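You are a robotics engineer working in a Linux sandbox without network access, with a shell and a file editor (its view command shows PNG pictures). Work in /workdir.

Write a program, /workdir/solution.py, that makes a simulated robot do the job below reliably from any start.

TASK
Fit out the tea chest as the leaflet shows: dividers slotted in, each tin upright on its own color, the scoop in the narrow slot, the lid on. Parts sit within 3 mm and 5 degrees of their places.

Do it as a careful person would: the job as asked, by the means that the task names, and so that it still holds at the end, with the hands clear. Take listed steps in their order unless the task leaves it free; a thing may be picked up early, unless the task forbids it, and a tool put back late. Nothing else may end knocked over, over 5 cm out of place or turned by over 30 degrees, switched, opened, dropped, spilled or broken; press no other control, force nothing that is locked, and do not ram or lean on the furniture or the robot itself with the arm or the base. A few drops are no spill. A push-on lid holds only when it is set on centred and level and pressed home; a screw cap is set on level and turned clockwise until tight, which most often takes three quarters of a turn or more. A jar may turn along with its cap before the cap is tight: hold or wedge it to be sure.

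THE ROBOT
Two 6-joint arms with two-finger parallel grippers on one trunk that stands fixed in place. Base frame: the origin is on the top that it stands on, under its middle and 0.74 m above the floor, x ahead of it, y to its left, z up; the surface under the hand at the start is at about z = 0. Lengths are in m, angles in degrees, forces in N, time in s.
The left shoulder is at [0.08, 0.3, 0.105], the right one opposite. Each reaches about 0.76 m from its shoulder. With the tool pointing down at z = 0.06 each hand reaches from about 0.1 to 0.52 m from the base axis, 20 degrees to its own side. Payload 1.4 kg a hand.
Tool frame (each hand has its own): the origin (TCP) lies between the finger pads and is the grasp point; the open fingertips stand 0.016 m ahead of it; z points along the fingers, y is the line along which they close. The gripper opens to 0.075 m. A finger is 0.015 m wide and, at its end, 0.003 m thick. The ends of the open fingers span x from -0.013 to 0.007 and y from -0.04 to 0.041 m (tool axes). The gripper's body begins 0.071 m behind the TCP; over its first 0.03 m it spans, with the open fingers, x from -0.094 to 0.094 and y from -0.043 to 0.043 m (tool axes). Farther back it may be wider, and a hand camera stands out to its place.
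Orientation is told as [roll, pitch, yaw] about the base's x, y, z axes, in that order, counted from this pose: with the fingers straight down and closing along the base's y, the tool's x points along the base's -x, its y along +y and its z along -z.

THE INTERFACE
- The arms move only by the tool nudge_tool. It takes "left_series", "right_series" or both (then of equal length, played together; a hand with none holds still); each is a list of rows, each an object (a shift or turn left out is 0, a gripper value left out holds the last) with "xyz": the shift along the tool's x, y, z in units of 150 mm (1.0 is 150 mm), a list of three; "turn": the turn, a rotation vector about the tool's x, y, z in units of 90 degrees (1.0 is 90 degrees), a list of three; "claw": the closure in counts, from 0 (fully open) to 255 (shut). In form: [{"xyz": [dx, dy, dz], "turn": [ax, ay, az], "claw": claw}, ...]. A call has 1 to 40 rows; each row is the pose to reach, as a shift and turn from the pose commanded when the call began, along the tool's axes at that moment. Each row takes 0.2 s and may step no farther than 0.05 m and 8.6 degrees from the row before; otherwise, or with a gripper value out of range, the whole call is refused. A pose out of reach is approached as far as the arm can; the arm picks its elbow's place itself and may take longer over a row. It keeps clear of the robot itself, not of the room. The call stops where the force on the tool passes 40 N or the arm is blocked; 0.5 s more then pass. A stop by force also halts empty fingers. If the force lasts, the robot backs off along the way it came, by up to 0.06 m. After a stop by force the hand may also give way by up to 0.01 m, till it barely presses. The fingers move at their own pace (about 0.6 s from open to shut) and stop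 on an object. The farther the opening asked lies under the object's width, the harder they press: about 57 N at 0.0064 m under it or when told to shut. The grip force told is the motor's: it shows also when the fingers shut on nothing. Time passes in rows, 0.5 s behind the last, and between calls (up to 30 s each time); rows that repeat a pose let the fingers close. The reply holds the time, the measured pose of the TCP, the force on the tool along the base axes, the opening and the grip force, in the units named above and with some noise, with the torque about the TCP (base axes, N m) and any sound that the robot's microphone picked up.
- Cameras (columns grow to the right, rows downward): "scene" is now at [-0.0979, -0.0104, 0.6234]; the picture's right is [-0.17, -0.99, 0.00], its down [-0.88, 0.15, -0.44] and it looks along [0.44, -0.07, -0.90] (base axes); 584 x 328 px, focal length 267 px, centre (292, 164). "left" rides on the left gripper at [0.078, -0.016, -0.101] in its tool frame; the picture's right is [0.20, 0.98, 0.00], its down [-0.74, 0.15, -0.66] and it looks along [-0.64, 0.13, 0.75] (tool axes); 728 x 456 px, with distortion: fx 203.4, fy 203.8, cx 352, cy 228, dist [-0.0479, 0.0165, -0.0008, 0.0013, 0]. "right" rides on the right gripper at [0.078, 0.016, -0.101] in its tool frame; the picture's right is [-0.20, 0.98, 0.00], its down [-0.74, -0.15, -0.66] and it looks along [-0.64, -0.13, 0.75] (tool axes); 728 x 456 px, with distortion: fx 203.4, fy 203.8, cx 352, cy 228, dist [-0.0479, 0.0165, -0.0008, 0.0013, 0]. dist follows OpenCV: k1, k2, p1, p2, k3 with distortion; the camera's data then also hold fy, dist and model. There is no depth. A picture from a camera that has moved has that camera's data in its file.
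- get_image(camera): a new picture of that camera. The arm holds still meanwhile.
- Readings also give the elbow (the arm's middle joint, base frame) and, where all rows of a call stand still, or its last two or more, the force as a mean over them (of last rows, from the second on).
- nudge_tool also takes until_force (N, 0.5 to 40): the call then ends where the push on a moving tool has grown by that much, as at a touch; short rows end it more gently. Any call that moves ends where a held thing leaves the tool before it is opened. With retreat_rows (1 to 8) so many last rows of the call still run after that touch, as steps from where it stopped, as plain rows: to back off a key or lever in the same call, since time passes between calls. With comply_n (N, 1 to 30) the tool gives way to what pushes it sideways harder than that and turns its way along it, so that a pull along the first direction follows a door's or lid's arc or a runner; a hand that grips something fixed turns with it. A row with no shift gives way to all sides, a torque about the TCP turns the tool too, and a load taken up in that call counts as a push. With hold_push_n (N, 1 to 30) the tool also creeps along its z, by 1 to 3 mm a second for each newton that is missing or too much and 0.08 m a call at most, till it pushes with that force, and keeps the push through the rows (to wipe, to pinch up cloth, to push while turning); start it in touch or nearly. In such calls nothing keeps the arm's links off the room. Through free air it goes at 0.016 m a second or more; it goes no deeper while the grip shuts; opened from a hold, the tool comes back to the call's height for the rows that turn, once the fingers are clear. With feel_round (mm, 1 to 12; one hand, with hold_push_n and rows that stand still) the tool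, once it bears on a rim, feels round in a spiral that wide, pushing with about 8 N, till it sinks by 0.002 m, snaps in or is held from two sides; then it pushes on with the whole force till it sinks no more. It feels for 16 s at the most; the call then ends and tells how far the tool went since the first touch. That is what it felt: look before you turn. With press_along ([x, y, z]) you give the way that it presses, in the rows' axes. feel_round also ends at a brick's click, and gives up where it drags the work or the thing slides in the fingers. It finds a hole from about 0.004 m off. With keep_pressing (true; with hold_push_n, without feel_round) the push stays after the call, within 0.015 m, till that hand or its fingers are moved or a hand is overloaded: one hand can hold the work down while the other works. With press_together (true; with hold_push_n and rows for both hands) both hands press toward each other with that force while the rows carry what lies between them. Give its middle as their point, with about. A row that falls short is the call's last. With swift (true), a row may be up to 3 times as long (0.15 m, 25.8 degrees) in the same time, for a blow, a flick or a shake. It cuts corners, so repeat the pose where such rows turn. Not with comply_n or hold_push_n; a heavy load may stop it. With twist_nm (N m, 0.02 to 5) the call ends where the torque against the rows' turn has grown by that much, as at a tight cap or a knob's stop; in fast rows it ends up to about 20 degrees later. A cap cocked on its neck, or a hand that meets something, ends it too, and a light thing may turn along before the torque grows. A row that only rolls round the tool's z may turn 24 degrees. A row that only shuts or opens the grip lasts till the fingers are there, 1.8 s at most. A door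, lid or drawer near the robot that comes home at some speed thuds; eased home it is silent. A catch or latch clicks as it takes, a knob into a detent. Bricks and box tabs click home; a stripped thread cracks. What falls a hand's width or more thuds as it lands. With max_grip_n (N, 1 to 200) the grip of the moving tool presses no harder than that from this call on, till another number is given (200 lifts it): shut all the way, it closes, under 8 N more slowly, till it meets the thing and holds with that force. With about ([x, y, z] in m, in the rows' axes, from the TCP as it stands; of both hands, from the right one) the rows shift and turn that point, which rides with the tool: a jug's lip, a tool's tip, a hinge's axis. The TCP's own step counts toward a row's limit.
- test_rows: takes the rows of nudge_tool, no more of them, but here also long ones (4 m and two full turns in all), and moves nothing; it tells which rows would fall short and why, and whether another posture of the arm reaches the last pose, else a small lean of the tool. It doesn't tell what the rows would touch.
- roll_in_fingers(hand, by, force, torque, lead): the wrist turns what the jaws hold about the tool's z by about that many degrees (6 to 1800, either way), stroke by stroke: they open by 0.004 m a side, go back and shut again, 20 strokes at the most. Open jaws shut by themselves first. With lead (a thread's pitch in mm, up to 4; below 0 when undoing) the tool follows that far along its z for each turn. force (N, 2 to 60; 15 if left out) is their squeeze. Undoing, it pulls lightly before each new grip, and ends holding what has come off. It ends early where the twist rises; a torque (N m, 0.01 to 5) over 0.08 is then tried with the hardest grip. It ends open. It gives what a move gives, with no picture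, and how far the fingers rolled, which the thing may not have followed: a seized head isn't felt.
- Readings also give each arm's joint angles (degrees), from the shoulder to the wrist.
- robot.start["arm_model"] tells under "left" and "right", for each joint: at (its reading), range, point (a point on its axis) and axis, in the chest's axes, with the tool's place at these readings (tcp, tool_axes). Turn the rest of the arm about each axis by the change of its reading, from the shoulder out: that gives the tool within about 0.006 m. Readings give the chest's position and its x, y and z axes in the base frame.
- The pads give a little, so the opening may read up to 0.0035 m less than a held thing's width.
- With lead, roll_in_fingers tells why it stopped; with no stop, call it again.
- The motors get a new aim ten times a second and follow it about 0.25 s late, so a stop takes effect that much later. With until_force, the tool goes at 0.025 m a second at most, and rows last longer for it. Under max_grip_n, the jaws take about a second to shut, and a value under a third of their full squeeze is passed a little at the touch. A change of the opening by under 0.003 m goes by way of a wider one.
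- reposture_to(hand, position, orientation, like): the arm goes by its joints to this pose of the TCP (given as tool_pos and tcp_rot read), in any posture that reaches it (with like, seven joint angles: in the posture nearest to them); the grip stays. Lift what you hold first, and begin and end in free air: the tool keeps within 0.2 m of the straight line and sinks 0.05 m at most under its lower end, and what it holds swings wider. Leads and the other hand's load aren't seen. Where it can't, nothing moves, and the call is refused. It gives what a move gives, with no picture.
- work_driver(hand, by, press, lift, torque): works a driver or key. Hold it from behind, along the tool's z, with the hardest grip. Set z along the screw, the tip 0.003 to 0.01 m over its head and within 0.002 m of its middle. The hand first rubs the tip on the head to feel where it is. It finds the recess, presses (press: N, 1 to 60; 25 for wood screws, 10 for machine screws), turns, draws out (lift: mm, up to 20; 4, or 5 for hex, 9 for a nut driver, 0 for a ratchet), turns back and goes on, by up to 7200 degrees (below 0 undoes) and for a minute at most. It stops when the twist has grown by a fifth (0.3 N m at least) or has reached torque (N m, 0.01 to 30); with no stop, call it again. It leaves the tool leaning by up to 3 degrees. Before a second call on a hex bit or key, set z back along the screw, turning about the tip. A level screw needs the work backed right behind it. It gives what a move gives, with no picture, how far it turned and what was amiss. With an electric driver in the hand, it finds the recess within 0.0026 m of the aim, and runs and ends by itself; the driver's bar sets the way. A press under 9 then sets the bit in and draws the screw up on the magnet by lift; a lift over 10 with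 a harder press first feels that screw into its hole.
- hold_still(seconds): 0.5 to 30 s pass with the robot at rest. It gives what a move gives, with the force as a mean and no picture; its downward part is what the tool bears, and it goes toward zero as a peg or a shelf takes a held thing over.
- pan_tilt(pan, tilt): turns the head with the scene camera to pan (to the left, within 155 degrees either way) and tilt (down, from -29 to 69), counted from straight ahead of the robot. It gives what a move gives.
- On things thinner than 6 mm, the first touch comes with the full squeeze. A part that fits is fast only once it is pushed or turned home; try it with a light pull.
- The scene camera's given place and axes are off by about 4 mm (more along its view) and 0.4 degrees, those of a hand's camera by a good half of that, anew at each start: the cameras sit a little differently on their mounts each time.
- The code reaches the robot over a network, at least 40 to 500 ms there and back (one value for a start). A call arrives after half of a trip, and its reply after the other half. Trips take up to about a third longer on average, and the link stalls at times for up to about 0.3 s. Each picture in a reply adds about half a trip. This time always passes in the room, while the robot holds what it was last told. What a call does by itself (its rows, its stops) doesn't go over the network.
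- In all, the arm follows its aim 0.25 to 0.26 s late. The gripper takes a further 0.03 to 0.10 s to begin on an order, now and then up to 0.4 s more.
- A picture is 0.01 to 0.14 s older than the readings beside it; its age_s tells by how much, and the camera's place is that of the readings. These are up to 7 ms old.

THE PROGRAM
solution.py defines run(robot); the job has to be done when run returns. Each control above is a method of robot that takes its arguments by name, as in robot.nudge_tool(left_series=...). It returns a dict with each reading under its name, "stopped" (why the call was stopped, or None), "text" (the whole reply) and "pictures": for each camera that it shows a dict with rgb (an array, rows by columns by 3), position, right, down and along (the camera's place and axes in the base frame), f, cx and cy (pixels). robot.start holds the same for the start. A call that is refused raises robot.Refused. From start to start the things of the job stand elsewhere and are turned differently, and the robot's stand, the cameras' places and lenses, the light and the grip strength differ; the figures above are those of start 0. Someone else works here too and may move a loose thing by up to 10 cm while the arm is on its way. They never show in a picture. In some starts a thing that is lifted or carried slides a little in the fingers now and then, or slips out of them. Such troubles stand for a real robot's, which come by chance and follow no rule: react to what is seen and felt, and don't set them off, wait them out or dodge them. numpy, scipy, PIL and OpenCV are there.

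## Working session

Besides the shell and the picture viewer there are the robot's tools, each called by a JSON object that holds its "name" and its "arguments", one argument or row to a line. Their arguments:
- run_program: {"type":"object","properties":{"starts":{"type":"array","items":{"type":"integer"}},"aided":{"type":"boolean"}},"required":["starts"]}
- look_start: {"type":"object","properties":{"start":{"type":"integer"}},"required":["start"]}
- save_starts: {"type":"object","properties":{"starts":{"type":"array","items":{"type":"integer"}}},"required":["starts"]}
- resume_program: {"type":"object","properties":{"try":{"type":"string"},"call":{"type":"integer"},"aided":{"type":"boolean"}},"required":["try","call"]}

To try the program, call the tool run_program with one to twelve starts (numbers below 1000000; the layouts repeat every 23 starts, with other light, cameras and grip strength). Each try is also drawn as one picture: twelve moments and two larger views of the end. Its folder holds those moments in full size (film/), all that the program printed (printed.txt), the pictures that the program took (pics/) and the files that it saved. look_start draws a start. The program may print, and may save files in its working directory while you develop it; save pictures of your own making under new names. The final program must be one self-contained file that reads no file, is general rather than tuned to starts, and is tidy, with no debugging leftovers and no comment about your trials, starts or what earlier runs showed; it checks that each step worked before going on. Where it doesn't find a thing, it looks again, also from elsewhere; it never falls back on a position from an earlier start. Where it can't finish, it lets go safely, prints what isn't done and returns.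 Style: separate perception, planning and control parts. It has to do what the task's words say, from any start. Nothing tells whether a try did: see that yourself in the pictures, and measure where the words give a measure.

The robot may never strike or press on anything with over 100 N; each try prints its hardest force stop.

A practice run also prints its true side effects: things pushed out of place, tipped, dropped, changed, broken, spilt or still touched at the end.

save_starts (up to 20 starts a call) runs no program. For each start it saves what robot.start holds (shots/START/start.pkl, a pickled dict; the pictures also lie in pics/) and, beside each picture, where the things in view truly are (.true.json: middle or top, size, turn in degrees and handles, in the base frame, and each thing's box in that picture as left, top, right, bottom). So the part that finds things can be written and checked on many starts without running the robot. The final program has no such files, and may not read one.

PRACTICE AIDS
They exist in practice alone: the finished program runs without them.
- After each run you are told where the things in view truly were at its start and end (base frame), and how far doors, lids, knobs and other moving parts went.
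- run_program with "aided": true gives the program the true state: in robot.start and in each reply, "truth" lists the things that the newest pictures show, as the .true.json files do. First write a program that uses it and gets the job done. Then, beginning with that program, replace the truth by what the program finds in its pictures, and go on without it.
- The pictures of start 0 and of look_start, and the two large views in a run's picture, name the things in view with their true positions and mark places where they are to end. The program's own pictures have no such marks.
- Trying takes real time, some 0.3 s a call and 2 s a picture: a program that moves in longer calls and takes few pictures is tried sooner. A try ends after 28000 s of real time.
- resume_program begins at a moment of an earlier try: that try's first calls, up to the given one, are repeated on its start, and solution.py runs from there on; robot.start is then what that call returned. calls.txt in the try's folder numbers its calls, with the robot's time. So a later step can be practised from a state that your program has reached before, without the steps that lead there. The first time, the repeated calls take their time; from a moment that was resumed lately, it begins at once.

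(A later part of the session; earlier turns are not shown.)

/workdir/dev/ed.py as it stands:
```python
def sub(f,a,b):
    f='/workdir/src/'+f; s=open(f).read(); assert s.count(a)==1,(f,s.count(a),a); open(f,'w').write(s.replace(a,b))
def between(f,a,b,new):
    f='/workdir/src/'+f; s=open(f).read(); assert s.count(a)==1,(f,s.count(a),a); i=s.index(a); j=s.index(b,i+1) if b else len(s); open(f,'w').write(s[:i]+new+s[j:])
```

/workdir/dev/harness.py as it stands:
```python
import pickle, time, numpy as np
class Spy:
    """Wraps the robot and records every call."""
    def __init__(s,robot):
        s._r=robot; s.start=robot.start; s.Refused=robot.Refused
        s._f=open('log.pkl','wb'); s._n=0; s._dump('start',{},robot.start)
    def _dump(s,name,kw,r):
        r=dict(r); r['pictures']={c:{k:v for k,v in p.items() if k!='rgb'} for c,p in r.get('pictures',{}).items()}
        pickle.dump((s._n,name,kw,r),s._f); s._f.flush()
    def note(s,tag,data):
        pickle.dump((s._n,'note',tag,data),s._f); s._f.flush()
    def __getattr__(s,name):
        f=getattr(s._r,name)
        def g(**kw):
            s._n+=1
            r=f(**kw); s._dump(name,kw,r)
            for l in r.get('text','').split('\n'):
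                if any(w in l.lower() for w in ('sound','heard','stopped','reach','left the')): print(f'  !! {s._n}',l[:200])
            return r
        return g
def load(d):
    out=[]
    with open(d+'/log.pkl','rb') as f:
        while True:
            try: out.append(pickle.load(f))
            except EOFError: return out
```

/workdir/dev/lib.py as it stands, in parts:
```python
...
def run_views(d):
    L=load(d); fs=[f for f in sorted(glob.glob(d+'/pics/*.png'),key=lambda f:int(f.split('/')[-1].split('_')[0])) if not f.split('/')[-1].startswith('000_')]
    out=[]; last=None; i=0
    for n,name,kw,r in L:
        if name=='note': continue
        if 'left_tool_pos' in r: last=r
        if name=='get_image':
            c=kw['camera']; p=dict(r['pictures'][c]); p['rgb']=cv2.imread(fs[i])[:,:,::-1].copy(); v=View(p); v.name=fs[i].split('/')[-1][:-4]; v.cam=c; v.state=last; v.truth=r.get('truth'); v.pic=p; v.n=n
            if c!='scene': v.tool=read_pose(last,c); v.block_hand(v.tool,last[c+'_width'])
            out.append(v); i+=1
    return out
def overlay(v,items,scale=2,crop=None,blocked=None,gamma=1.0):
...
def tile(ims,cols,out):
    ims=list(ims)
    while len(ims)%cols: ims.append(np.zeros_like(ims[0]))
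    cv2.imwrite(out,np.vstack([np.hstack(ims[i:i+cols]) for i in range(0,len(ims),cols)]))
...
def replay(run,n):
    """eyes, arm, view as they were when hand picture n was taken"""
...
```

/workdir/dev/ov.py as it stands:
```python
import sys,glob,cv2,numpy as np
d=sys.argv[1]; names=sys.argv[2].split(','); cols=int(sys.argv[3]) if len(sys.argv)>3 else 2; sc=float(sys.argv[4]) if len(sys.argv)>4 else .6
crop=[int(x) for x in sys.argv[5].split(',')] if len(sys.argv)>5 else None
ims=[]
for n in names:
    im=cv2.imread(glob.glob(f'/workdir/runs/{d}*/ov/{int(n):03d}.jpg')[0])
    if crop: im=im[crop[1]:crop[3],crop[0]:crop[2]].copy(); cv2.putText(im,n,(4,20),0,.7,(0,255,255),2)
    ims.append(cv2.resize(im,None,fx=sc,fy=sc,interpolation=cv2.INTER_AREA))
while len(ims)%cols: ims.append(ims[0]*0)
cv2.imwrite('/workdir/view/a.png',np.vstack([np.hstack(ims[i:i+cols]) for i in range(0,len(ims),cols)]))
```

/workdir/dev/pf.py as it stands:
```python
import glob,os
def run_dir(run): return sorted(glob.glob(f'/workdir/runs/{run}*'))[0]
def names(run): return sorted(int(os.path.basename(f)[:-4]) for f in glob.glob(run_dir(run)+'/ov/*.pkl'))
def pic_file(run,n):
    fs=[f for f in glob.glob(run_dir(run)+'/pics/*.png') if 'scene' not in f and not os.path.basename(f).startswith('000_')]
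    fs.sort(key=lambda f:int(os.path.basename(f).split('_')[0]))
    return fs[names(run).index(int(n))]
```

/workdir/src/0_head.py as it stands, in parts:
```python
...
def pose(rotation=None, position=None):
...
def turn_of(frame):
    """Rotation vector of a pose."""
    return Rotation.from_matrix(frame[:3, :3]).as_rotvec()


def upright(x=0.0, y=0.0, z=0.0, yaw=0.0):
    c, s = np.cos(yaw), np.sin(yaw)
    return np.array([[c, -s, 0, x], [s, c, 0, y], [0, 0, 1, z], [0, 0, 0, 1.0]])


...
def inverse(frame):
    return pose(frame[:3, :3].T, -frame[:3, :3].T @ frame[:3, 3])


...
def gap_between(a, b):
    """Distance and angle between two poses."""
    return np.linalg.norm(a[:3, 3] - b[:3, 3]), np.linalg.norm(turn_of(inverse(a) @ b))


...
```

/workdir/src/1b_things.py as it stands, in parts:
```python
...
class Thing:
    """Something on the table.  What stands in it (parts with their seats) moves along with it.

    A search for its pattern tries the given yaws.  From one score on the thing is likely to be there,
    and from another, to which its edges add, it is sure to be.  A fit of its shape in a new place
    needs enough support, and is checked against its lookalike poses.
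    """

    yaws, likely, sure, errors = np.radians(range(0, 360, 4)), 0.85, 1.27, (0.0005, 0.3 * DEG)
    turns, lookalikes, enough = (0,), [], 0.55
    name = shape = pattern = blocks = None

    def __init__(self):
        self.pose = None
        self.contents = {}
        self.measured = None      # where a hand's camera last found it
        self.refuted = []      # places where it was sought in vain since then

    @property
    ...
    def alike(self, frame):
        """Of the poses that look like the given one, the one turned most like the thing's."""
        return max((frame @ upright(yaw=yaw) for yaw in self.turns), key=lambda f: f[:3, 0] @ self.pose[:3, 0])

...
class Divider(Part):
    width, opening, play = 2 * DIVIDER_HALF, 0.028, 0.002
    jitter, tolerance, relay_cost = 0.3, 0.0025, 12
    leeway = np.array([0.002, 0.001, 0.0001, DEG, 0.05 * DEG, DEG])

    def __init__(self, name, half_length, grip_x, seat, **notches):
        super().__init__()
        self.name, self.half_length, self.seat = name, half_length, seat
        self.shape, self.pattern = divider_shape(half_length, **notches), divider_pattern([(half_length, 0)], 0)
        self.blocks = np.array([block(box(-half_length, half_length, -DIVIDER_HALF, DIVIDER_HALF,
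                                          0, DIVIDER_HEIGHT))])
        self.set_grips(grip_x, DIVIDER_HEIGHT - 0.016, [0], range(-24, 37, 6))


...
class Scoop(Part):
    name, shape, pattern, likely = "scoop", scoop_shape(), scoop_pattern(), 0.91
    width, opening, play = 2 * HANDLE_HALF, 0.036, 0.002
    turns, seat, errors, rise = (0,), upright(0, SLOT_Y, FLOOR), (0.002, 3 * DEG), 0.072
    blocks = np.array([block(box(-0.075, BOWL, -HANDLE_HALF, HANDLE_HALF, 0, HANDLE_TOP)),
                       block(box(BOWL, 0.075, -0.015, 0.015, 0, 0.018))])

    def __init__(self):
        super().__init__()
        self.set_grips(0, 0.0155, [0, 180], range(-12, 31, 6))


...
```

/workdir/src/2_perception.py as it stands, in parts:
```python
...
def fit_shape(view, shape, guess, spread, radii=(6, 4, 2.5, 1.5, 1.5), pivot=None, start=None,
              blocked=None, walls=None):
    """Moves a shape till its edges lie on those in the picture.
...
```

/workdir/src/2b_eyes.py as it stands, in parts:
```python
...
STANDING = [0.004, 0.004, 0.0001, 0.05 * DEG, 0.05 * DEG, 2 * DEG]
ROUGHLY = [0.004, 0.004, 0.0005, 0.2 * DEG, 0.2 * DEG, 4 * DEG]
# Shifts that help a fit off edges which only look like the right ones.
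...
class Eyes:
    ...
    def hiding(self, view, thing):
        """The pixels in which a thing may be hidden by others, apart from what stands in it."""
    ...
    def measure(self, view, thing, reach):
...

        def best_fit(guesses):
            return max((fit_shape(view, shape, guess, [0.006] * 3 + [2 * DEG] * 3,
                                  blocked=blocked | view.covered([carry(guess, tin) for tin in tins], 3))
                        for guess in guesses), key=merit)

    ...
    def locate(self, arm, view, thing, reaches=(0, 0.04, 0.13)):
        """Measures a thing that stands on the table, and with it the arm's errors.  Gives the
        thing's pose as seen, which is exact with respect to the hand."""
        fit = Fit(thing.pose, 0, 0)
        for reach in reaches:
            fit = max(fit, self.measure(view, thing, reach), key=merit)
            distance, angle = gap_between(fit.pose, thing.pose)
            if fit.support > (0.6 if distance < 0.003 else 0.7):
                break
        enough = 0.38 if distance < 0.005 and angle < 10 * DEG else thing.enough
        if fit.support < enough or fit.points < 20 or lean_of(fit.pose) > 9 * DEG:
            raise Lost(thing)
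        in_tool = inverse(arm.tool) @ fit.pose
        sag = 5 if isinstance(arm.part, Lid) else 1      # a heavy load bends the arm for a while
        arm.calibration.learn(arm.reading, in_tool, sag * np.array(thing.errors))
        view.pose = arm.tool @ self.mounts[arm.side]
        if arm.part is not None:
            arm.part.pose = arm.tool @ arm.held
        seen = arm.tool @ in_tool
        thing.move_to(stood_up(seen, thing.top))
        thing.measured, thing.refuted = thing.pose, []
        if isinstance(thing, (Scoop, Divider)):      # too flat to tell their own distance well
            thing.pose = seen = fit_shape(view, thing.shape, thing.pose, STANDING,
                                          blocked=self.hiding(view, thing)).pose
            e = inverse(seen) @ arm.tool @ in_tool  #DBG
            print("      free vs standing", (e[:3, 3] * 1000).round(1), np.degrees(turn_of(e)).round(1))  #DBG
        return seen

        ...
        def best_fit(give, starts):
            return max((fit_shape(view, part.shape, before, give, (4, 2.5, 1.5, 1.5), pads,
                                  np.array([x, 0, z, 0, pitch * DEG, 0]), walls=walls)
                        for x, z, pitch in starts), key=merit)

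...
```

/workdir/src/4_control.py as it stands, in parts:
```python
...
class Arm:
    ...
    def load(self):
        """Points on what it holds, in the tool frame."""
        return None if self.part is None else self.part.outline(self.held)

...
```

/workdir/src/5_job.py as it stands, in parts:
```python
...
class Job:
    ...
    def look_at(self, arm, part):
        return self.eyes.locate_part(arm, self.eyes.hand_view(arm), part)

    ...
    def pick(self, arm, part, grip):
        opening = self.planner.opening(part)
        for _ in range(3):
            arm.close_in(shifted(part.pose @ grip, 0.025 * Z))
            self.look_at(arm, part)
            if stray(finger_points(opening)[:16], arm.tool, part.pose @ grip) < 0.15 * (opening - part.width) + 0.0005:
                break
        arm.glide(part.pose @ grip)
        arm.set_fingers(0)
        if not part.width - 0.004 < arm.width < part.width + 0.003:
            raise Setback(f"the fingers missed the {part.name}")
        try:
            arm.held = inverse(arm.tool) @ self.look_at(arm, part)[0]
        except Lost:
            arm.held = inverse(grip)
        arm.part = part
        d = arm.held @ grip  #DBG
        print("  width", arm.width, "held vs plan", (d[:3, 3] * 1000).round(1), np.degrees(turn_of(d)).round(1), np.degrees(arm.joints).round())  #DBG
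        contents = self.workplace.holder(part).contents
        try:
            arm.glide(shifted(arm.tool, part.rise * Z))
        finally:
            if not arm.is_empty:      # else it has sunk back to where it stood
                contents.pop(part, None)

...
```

View /workdir/view/a.png

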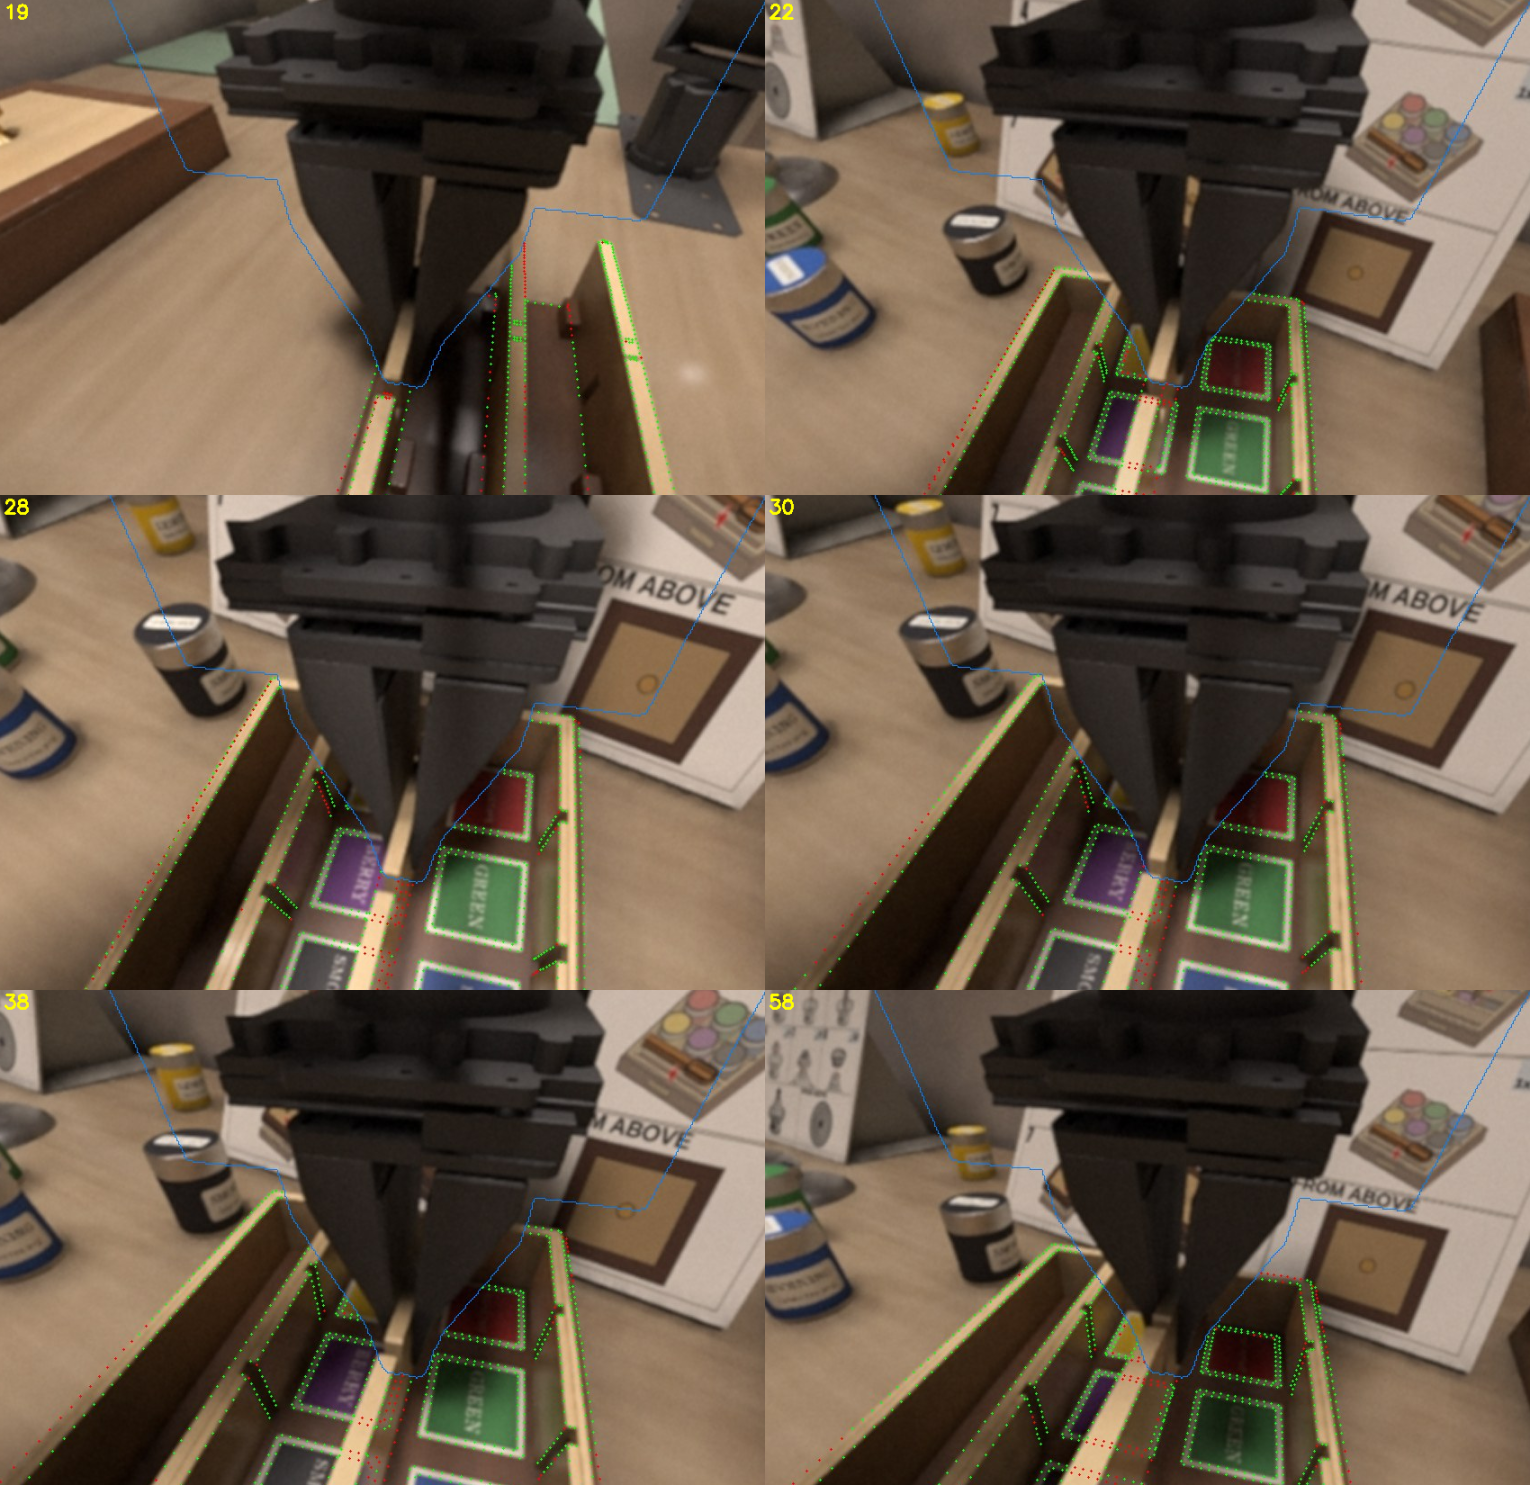

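```bash
cd /workdir; grep -h "held vs plan" runs/03[3-6]*/trace.txt | grep "width 0.00" | cut -c1-100; echo; for d in runs/036_start{69,74,75}; do grep "held vs plan" $d/trace.txt | cut -c1-60 ; echo; done
```

```text
  width 0.0043 held vs plan [-1.   0.2  0.2] [0.4 0.  0.3] [-56.   3. 121.  55.  -0.  47.]
  width 0.0043 held vs plan [ 0.3 -0.3 -2.6] [ 0.  -0.4  0.2] [-66.   1. 125.  55.   0.  38.]
  width 0.0043 held vs plan [-0.8 -0.6 -2.4] [-0.1 -0.3  0.3] [-72.  -3. 129.  55.   0.  32.]
  width 0.0041 held vs plan [-0.6 -0.6 -0.7] [-0.2  0.1  0. ] [-49.  -6. 130.  55.   0.  80.]
  width 0.0041 held vs plan [-0.3  0.4 -1.2] [0.1 0.2 0.1] [-20. -14. 137.  57.  -0. -74.]
  width 0.0041 held vs plan [ 0.4 -0.8 -1.5] [ 0.2 -0.8 -0. ] [-62. -19. 141.  59.  -0.  63.]
  width 0.004 held vs plan [-0.9  0.  -0.2] [0.3 0.3 0. ] [-43.  -3. 128.  55.   0.  44.]
  width 0.004 held vs plan [ 0.3  0.  -1.2] [ 0.2 -0.8  0.1] [-54.  -5. 130.  55.  -0.  34.]
  width 0.0042 held vs plan [ 0.4 -0.7 -0.6] [-0.3 -1.   0. ] [-61.  -9. 133.  56.  -0.  27.]
  width 0.004 held vs plan [-1.5  0.5  0.3] [0.2 0.3 0.2] [-67.  31.  84.  64.   0.  16.]
  width 0.004 held vs plan [-0.5  0.4 -1.5] [-0.  -0.4  0. ] [-73.  35.  79.  66.  -0.  12.]
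  width 0.004 held vs plan [-0.1  0.4 -1.6] [-0.1 -0.2  0.3] [-78.  33.  82.  65.  -0.   6.]
  width 0.004 held vs plan [-0.5 -0.3 -1.2] [-0.3 -0.2  0.1] [ 31.  -8. 132.  56.   0. -56.]
  width 0.004 held vs plan [-0.8 -0.1 -0.2] [-0.3  0.2  0. ] [ 41. -11. 135.  56.   0. -41.]
  width 0.004 held vs plan [-0.  -0.2 -0.3] [-0.5 -0.   0.1] [ 49. -15. 138.  58.   0. -32.]
  width 0.004 held vs plan [-0.8  0.2 -0.2] [0.2 0.1 0.5] [-40.  10. 114.  56.  -0.  15.]
  width 0.004 held vs plan [ 1.  -0.2  0.9] [-0.2  0.   0.2] [-48.  12. 111.  57.   0.   6.]
  width 0.004 held vs plan [ 1.1 -0.2  0.4] [-0.3 -0.4  0.1] [-54.  12. 111.  57.   0.   0.]
  width 0.0042 held vs plan [-1.1 -0.3 -1.2] [-0.1 -0.   0. ] [-44.  -4. 128.  56.   0.  44.]
  width 0.004 held vs plan [-0.1  0.2 -1.1] [ 0.3 -0.7  0.2] [-54.  -5. 130.  55.  -0.  34.]
  width 0.004 held vs plan [-0.  -0.1 -1.3] [-0.3 -0.8  0.1] [-61.  -9. 134.  55.   0.  27.]
  width 0.004 held vs plan [-3.5 -2.2 -2.5] [-0.1  0.2  0.7] [-67.  33.  83.  64.   0.  16.]
  width 0.004 held vs plan [-0.8  0.2 -0.6] [-0.4  0.   0.1] [ 31.  -8. 132.  56.   0. -56.]
  width 0.004 held vs plan [-1.  -0.1 -0.4] [-0.3  0.4 -0. ] [ 41. -12. 135.  57.   0. -41.]
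  width 0.004 held vs plan [-0.3 -0.3 -0.9] [-0.2 -0.2  0. ] [ 49. -15. 138.  58.  -0. -33.]
  width 0.004 held vs plan [-1.2 -0.5 -0.2] [0.2 0.5 0.8] [-40.  11. 114.  56.   0.  16.]
  width 0.004 held vs plan [-0.2 -0.3  0.5] [ 0.1 -0.1  0.1] [-48.  12. 111.  57.  -0.   6.]
  width 0.004 held vs plan [ 0.1 -0.3  0.1] [-0.4 -0.4  0.2] [-54.  12. 111.  57.   0.   0.]

  width 0.0042 held vs plan [-1.1 -0.3 -1.2] [-0.1 -0.   0. 
  width 0.004 held vs plan [-0.1  0.2 -1.1] [ 0.3 -0.7  0.2]
  width 0.004 held vs plan [-0.  -0.1 -1.3] [-0.3 -0.8  0.1]
  width 0.0455 held vs plan [-1.  -0.2  0.2] [-0.1 -0.2 -0.3
  width 0.0455 held vs plan [-1.2 -0.6 -3.9] [-0.9  0.3  0. 
  width 0.0455 held vs plan [ 0.5 -0.3 -1.1] [ 0.1 -0.2  0.1
  width 0.0453 held vs plan [ 0.4 -0.3 -0.7] [ 0.2 -0.2 -0.1
  width 0.0453 held vs plan [-0.8 -0.7 -1.7] [-0.8 -0.2  0. 
  width 0.0453 held vs plan [ 0.2 -0.1  1.9] [-0.4  2.1 -0.1
  width 0.0453 held vs plan [-0.4 -0.3 -1.6] [-0.1 -0.2  0.1
  width 0.013 held vs plan [-0.  -0.9  0.4] [-0.3 -0.1 -0.1]
  width 0.013 held vs plan [ 0.4 -1.   0.3] [-0.1  0.   0.5]
  width 0.0229 held vs plan [-0.5 -0.4 -1. ] [ 0.3 -0.2 -0.1

  width 0.004 held vs plan [-0.8  0.2 -0.6] [-0.4  0.   0.1]
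  width 0.004 held vs plan [-1.  -0.1 -0.4] [-0.3  0.4 -0. ]
  width 0.004 held vs plan [-0.3 -0.3 -0.9] [-0.2 -0.2  0. ]
  width 0.0455 held vs plan [-0.8 -0.2 -1. ] [ 0.1  0.3 -0.1
  width 0.0455 held vs plan [-1.3  0.8 -0.8] [0.4 0.3 0.1] [
  width 0.0455 held vs plan [-0.2  0.3  0.7] [ 0.   0.1 -0.1
  width 0.0455 held vs plan [-0.1  0.3 -1.3] [0.  0.5 0.1] [
  width 0.0455 held vs plan [-0.1  0.3 -0.2] [-0.4  0.1 -0.1
  width 0.0455 held vs plan [ 0.4  0.3 -0.9] [-0.2 -0.2  0. 
  width 0.0129 held vs plan [-0.7  0.5 -0.7] [-0.1  0.3 -0.2
  width 0.0129 held vs plan [-0.2  0.1 -0.3] [-0.   0.3  0.5
  width 0.0228 held vs plan [ 0.1 -0.  -1. ] [ 0.2 -0.  -0.2

  width 0.004 held vs plan [-1.2 -0.5 -0.2] [0.2 0.5 0.8] [-
  width 0.004 held vs plan [-0.2 -0.3  0.5] [ 0.1 -0.1  0.1]
  width 0.004 held vs plan [ 0.1 -0.3  0.1] [-0.4 -0.4  0.2]
  width 0.0454 held vs plan [-1.3 -0.8 -2.1] [-0.2 -0.8 -0.3
  width 0.0453 held vs plan [0.4 0.4 1. ] [ 0.   0.2 -0.2] [
  width 0.0455 held vs plan [-1.6 -1.4 -3.5] [-1.5 -0.4 -0.2
  width 0.0454 held vs plan [-0.5 -0.8 -2.6] [-0.3  0.1  0.2
  width 0.0455 held vs plan [ 0.1  0.1 -4.5] [-0.1 -0.2 -0.2
  width 0.0454 held vs plan [-0.5 -0.5 -2. ] [-0.2  0.3 -0. 
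  width 0.0455 held vs plan [-0.4  0.2  0.6] [ 0.1  0.2 -0.1
  width 0.013 held vs plan [ 0.8 -0.4 -0.5] [0.2 0.1 0.2] [-
  width 0.0129 held vs plan [-0.2  0.2  0.1] [-0.1  0.3 -1.1
  width 0.0227 held vs plan [ 0.5  0.5 -0.3] [ 0.6  0.4 -0.2
```

```bash
cd /workdir/dev; cat > e1.py <<'E'
from ed import *
sub('5_job.py','''            arm.held = inverse(arm.tool) @ self.look_at(arm, part)[0]
''','''            seen = self.look_at(arm, part)[0]
            arm.held = inverse(arm.tool) @ seen
''')
E
python e1.py; python ov.py 036_start70 73,91,144,196 2 0.62 200,100,1300,912; ls ../runs/036_start70/ov/*.jpg | tr '\n' ' ' | sed 's/..\/runs\/036_start70\/ov\///g' | cut -c1-600
```

```text
014.jpg 016.jpg 019.jpg 022.jpg 024.jpg 026.jpg 028.jpg 030.jpg 032.jpg 034.jpg 036.jpg 038.jpg 040.jpg 042.jpg 044.jpg 046.jpg 048.jpg 050.jpg 052.jpg 054.jpg 056.jpg 058.jpg 060.jpg 062.jpg 064.jpg 067.jpg 073.jpg 091.jpg 144.jpg 196.jpg 248.jpg 301.jpg 354.jpg 406.jpg 458.jpg 511.jpg 564.jpg 617.jpg 670.jpg 723.jpg 776.jpg 829.jpg 881.jpg 933.jpg 
```

View /workdir/view/a.png

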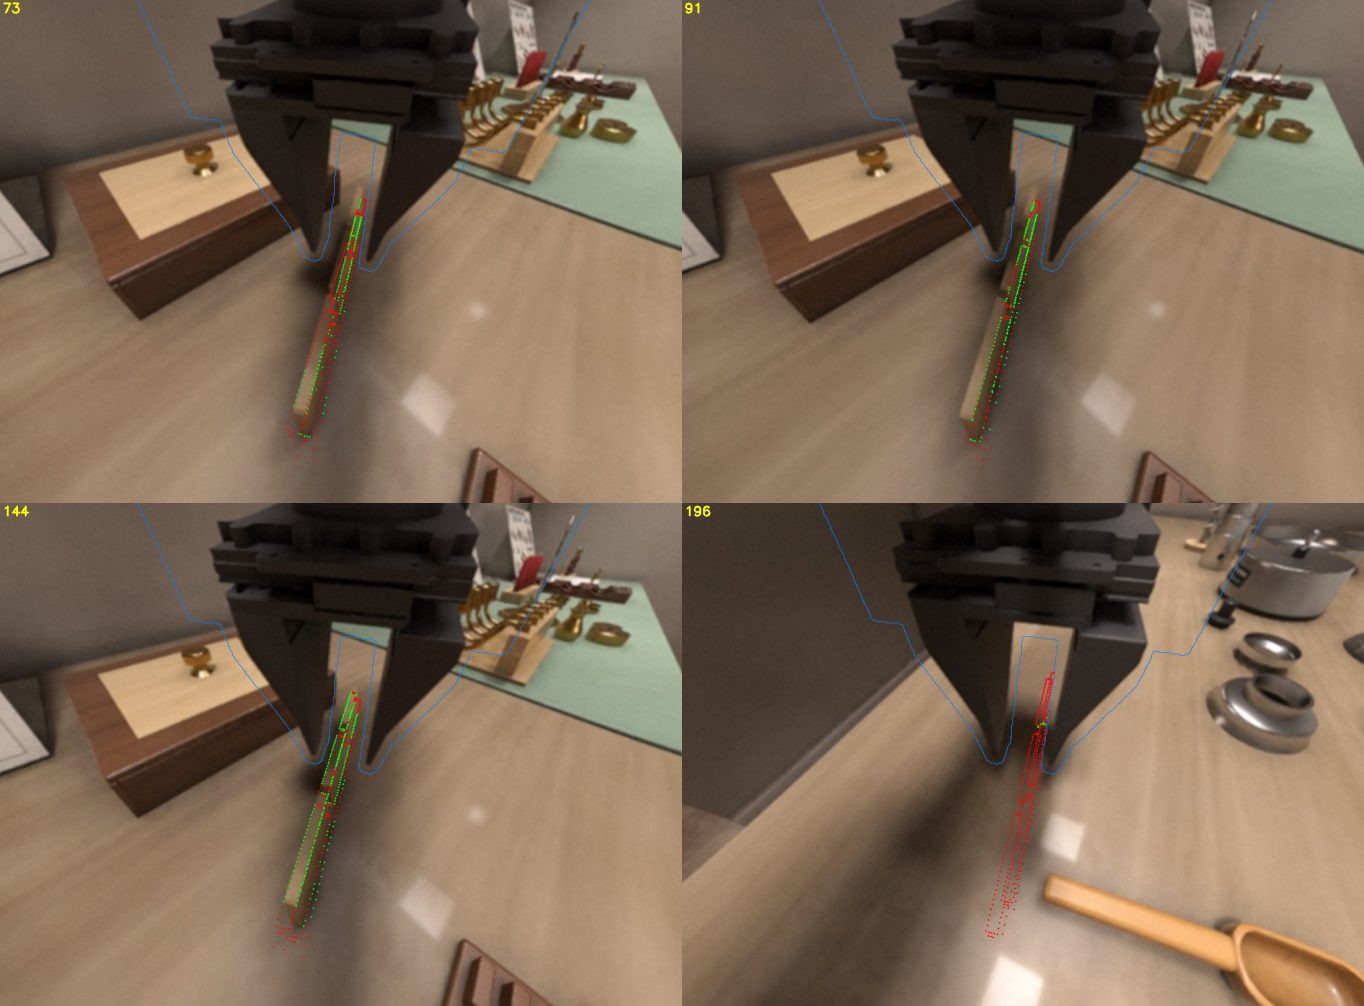

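```bash
cd /workdir/dev; cat > t37.py <<'E'
from lib import *
import lib
run='036_start70'
L={n:r for n,name,kw,r in load(run_dir(run)) if name=='get_image'}
ims=[]
for n in (73,91,144,248,301,354):
    eyes,arm,v=replay(run,n); d=eyes.workplace.dividers[0]
    tr=upright(0.326,-0.106,0,-58*DEG)
    if gap_between(d.pose,tr)[0]>0.05: print(n,'elsewhere'); continue
    tr=d.alike(tr)
    bl=eyes.hiding(v,d); res=[]
    for spread in ([0.006]*3+[2*DEG]*3,[0.006,0.006,0.002,0.5*DEG,0.5*DEG,2*DEG]):
      for radii in ((6,4,2.5,1.5,1.5),(3,2,1.5,1.5)):
        fs=[fit_shape(v,d.shape,d.pose@upright(x,y),spread,radii,blocked=bl) for x in (0,-0.007,0.007) for y in np.arange(-0.012,0.0121,0.003)]
        f=max(fs,key=merit); e=inverse(tr)@f.pose
        print(n,radii,round(f.support,2),f.points,(e[:3,3]*1000).round(1),np.degrees(turn_of(e)).round(1))
    ims.append(overlay(v,[(d.shape,f.pose)],4,(110,250)))
tile(ims,len(ims),'/workdir/view/a.png')
E
python t37.py
```

```text
73 (6, 4, 2.5, 1.5, 1.5) 0.57 185 [-6.7 -0.2 10. ] [-0.3 -0.8 -1.3]
73 (3, 2, 1.5, 1.5) 0.57 185 [-6.7 -0.2 10.1] [-0.2 -0.8 -1.3]
73 (6, 4, 2.5, 1.5, 1.5) 0.45 172 [-4.3  0.2  5.4] [-0.6  0.1 -1.2]
73 (3, 2, 1.5, 1.5) 0.45 173 [-4.4  0.2  5.4] [-0.6  0.1 -1.2]
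91 (6, 4, 2.5, 1.5, 1.5) 0.63 188 [-0.4  0.1  6.3] [-0.3  1.  -1. ]
91 (3, 2, 1.5, 1.5) 0.63 188 [-0.4  0.2  6.3] [-0.3  1.  -1. ]
91 (6, 4, 2.5, 1.5, 1.5) 0.63 191 [2.2 0.4 4. ] [-0.4  0.1 -1.2]
91 (3, 2, 1.5, 1.5) 0.61 188 [0.5 0.2 5.6] [-0.3  0.3 -1.2]
144 (6, 4, 2.5, 1.5, 1.5) 0.51 182 [9.2 0.2 8.9] [ 0.2 -0.3 -1.1]
144 (3, 2, 1.5, 1.5) 0.51 183 [9.3 0.2 9. ] [ 0.2 -0.3 -1.1]
144 (6, 4, 2.5, 1.5, 1.5) 0.52 183 [ 5.6 -0.2  5.9] [ 0.4 -0.1 -1.1]
144 (3, 2, 1.5, 1.5) 0.52 181 [ 6.9 -0.2  6.2] [ 0.4 -0.  -1.2]
248 (6, 4, 2.5, 1.5, 1.5) 0.41 136 [52.   1.3  3.3] [-0.4  2.1 -0.7]
248 (3, 2, 1.5, 1.5) 0.4 139 [33.8  1.2  6.3] [-0.3  1.4 -0.8]
248 (6, 4, 2.5, 1.5, 1.5) 0.38 138 [35.1  1.3  5.4] [-0.3  0.4 -1. ]
248 (3, 2, 1.5, 1.5) 0.4 141 [35.   1.3  5.3] [-0.3  0.4 -1. ]
301 (6, 4, 2.5, 1.5, 1.5) 0.53 175 [ 7.4  0.6 10.5] [-0.1  1.3 -1.5]
301 (3, 2, 1.5, 1.5) 0.44 168 [9.2 0.4 8.8] [ 0.2 -0.5 -1.1]
301 (6, 4, 2.5, 1.5, 1.5) 0.44 169 [6.6 0.  5.6] [ 0.4 -0.1 -1.2]
301 (3, 2, 1.5, 1.5) 0.45 171 [6.5 0.  5.5] [ 0.4 -0.1 -1.2]
354 (6, 4, 2.5, 1.5, 1.5) 0.52 188 [ 5.8 -5.4  9.4] [-8.9  1.6 -1.5]
354 (3, 2, 1.5, 1.5) 0.51 182 [ 8.   0.6 10.7] [-0.1  1.7 -1.6]
354 (6, 4, 2.5, 1.5, 1.5) 0.49 187 [5.2 0.1 5.8] [ 0.4 -0.1 -1.3]
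354 (3, 2, 1.5, 1.5) 0.47 179 [6.4 0.1 5.9] [ 0.3 -0.1 -1.3]
```

```bash
cd /workdir/dev; cat > e1.py <<'E'
from ed import *
sub('1b_things.py','''    needs enough support, and is checked against its lookalike poses.
''','''    needs enough support, and is checked against its lookalike poses.  A slim thing doesn't tell its
    own distance and lean well.
''')
sub('1b_things.py','''    turns, lookalikes, enough = (0,), [], 0.55
''','''    turns, lookalikes, enough, slim = (0,), [], 0.55, False
''')
sub('1b_things.py','''    jitter, tolerance, relay_cost = 0.3, 0.0025, 12
''','''    jitter, tolerance, relay_cost, enough, slim = 0.3, 0.0025, 12, 0.4, True
    errors, lookalikes = (0.008, 5 * DEG), [upright(y=y) for y in (-0.0035, 0.0035)]
''')
sub('1b_things.py','''    width, opening, play = 2 * HANDLE_HALF, 0.036, 0.002
''','''    width, opening, play, slim = 2 * HANDLE_HALF, 0.036, 0.002, True
''')
sub('2b_eyes.py','''        if isinstance(thing, (Scoop, Divider)):      # too flat to tell their own distance well
''','''        if thing.slim:
''')
sub('2b_eyes.py','''        def best_fit(guesses):
            return max((fit_shape(view, shape, guess, [0.006] * 3 + [2 * DEG] * 3,
''','''        def best_fit(guesses):
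            return max((fit_shape(view, shape, guess, UPRIGHT if isinstance(thing, Divider) else FREELY,
''')
sub('2b_eyes.py','''ROUGHLY =''','''UPRIGHT = [0.006, 0.006, 0.0015, 0.4 * DEG, 0.4 * DEG, 2 * DEG]
FREELY = [0.006, 0.006, 0.006, 2 * DEG, 2 * DEG, 2 * DEG]
ROUGHLY =''')
E
python e1.py; cat > t38.py <<'E'
from lib import *
run='036_start70'
for n in (73,91,144,248,301,354):
    eyes,arm,v=replay(run,n); d=eyes.workplace.dividers[0]
    tr=d.alike(upright(0.326,-0.106,0,-58*DEG))
    try: s=eyes.locate(arm,v,d); e=inverse(tr)@s; print(n,(e[:3,3]*1000).round(1),np.degrees(turn_of(e)).round(1))
    except Lost: print(n,'lost')
E
python t38.py
```

```text
      free vs standing [-1.7 -0.9  2.5] [-0.8  0.   0. ]
73 [5.5 1.2 0. ] [-0.  -0.  -1.3]
      free vs standing [-0.8 -0.9  3.8] [-0.4  0.   0. ]
91 [3.2 1.4 0. ] [-0.   0.  -1.2]
      free vs standing [1.6 1.3 5.7] [ 0.3 -0.1 -0. ]
144 [-3.1 -1.3  0. ] [ 0.  -0.  -1.1]
      free vs standing [ 0.2 -1.1  4.4] [-0.3  0.2  0.2]
248 [35.8  2.5  0. ] [-0.   0.  -1.3]
      free vs standing [2.7 0.9 3.4] [ 0.4 -0.2  0.1]
301 [-4.6 -1.   0. ] [ 0.   0.  -1.3]
      free vs standing [1.  0.9 3.3] [ 0.5 -0.1  0. ]
354 [-3. -1.  0.] [ 0.  -0.  -1.3]
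```

```bash
cd /workdir/dev; python - <<'E'
s=open('harness.py').read()
s=s.replace("            s._n+=1\n","            s._n+=1\n            if s._n>620: raise RuntimeError('dev cap')\n")
open('harness.py','w').write(s)
E
cat > sm.sh <<'E'
#!/bin/bash
# summary of runs: sm.sh 037
for d in /workdir/runs/$1*; do echo "--- $(basename $d)"; awk '/^==/{p=$2" "$3} /SETBACK|Stopped|Trace|Error|!!|While|MOVED|blind|touch|path merit/{print "   ",p,":",substr($0,1,110)} /PLACED/{s=$0; gsub(/[\[\]]/," ",s); split(s,a," "); o=o sprintf(" %.1f",sqrt(a[2]^2+a[3]^2))} /relay/{r++} /real time/{t=$3} END{print "   placed:",o,"| relays",r,"| real",t}' $d/trace.txt | uniq -c | head -${2:-14}; done
E
chmod +x sm.sh; ./sm.sh 036 30 | grep -v "isn't where"
```

```text
--- 036_start69
      1     first short :      MOVED 1
      1     blue tin :   path merit -0.003 0.16 30
      1     green tin :   path merit -0.0316 0.16 30
      1     green tin :   path merit -0.0102 0.16 30
      1     scoop  :      MOVED 1
      1    placed:  0.5 0.2 0.4 1.2 0.3 0.5 0.4 0.3 0.3 1.5 1.4 | relays 4 | real 584
--- 036_start70
      1     long divider :      MOVED 1
      1     long divider :      MOVED 1.6
      5     long divider :      MOVED 1
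      1     long divider :      MOVED 1.6
      1     long divider :   SETBACK the long divider doesn't go in
      1    placed:  | relays  | real 1902
--- 036_start74
      1     second short :      MOVED 1
      1    placed:  0.6 0.2 0.5 0.3 0.8 0.9 0.6 0.6 0.5 0.3 2.0 | relays 2 | real 567
--- 036_start75
      1     long divider :      MOVED 1
      1     blue tin :   path merit -0.0012 0.16 30
      1     scoop  :   path merit -0.0023 0.16 30
      1     scoop  :      MOVED 1
      2     scoop  :      MOVED 1.6
      2     lid  :      MOVED 1
      1    placed:  0.2 0.6 0.6 1.2 1.1 0.3 0.3 1.2 0.8 1.0 2.1 | relays 5 | real 622
```

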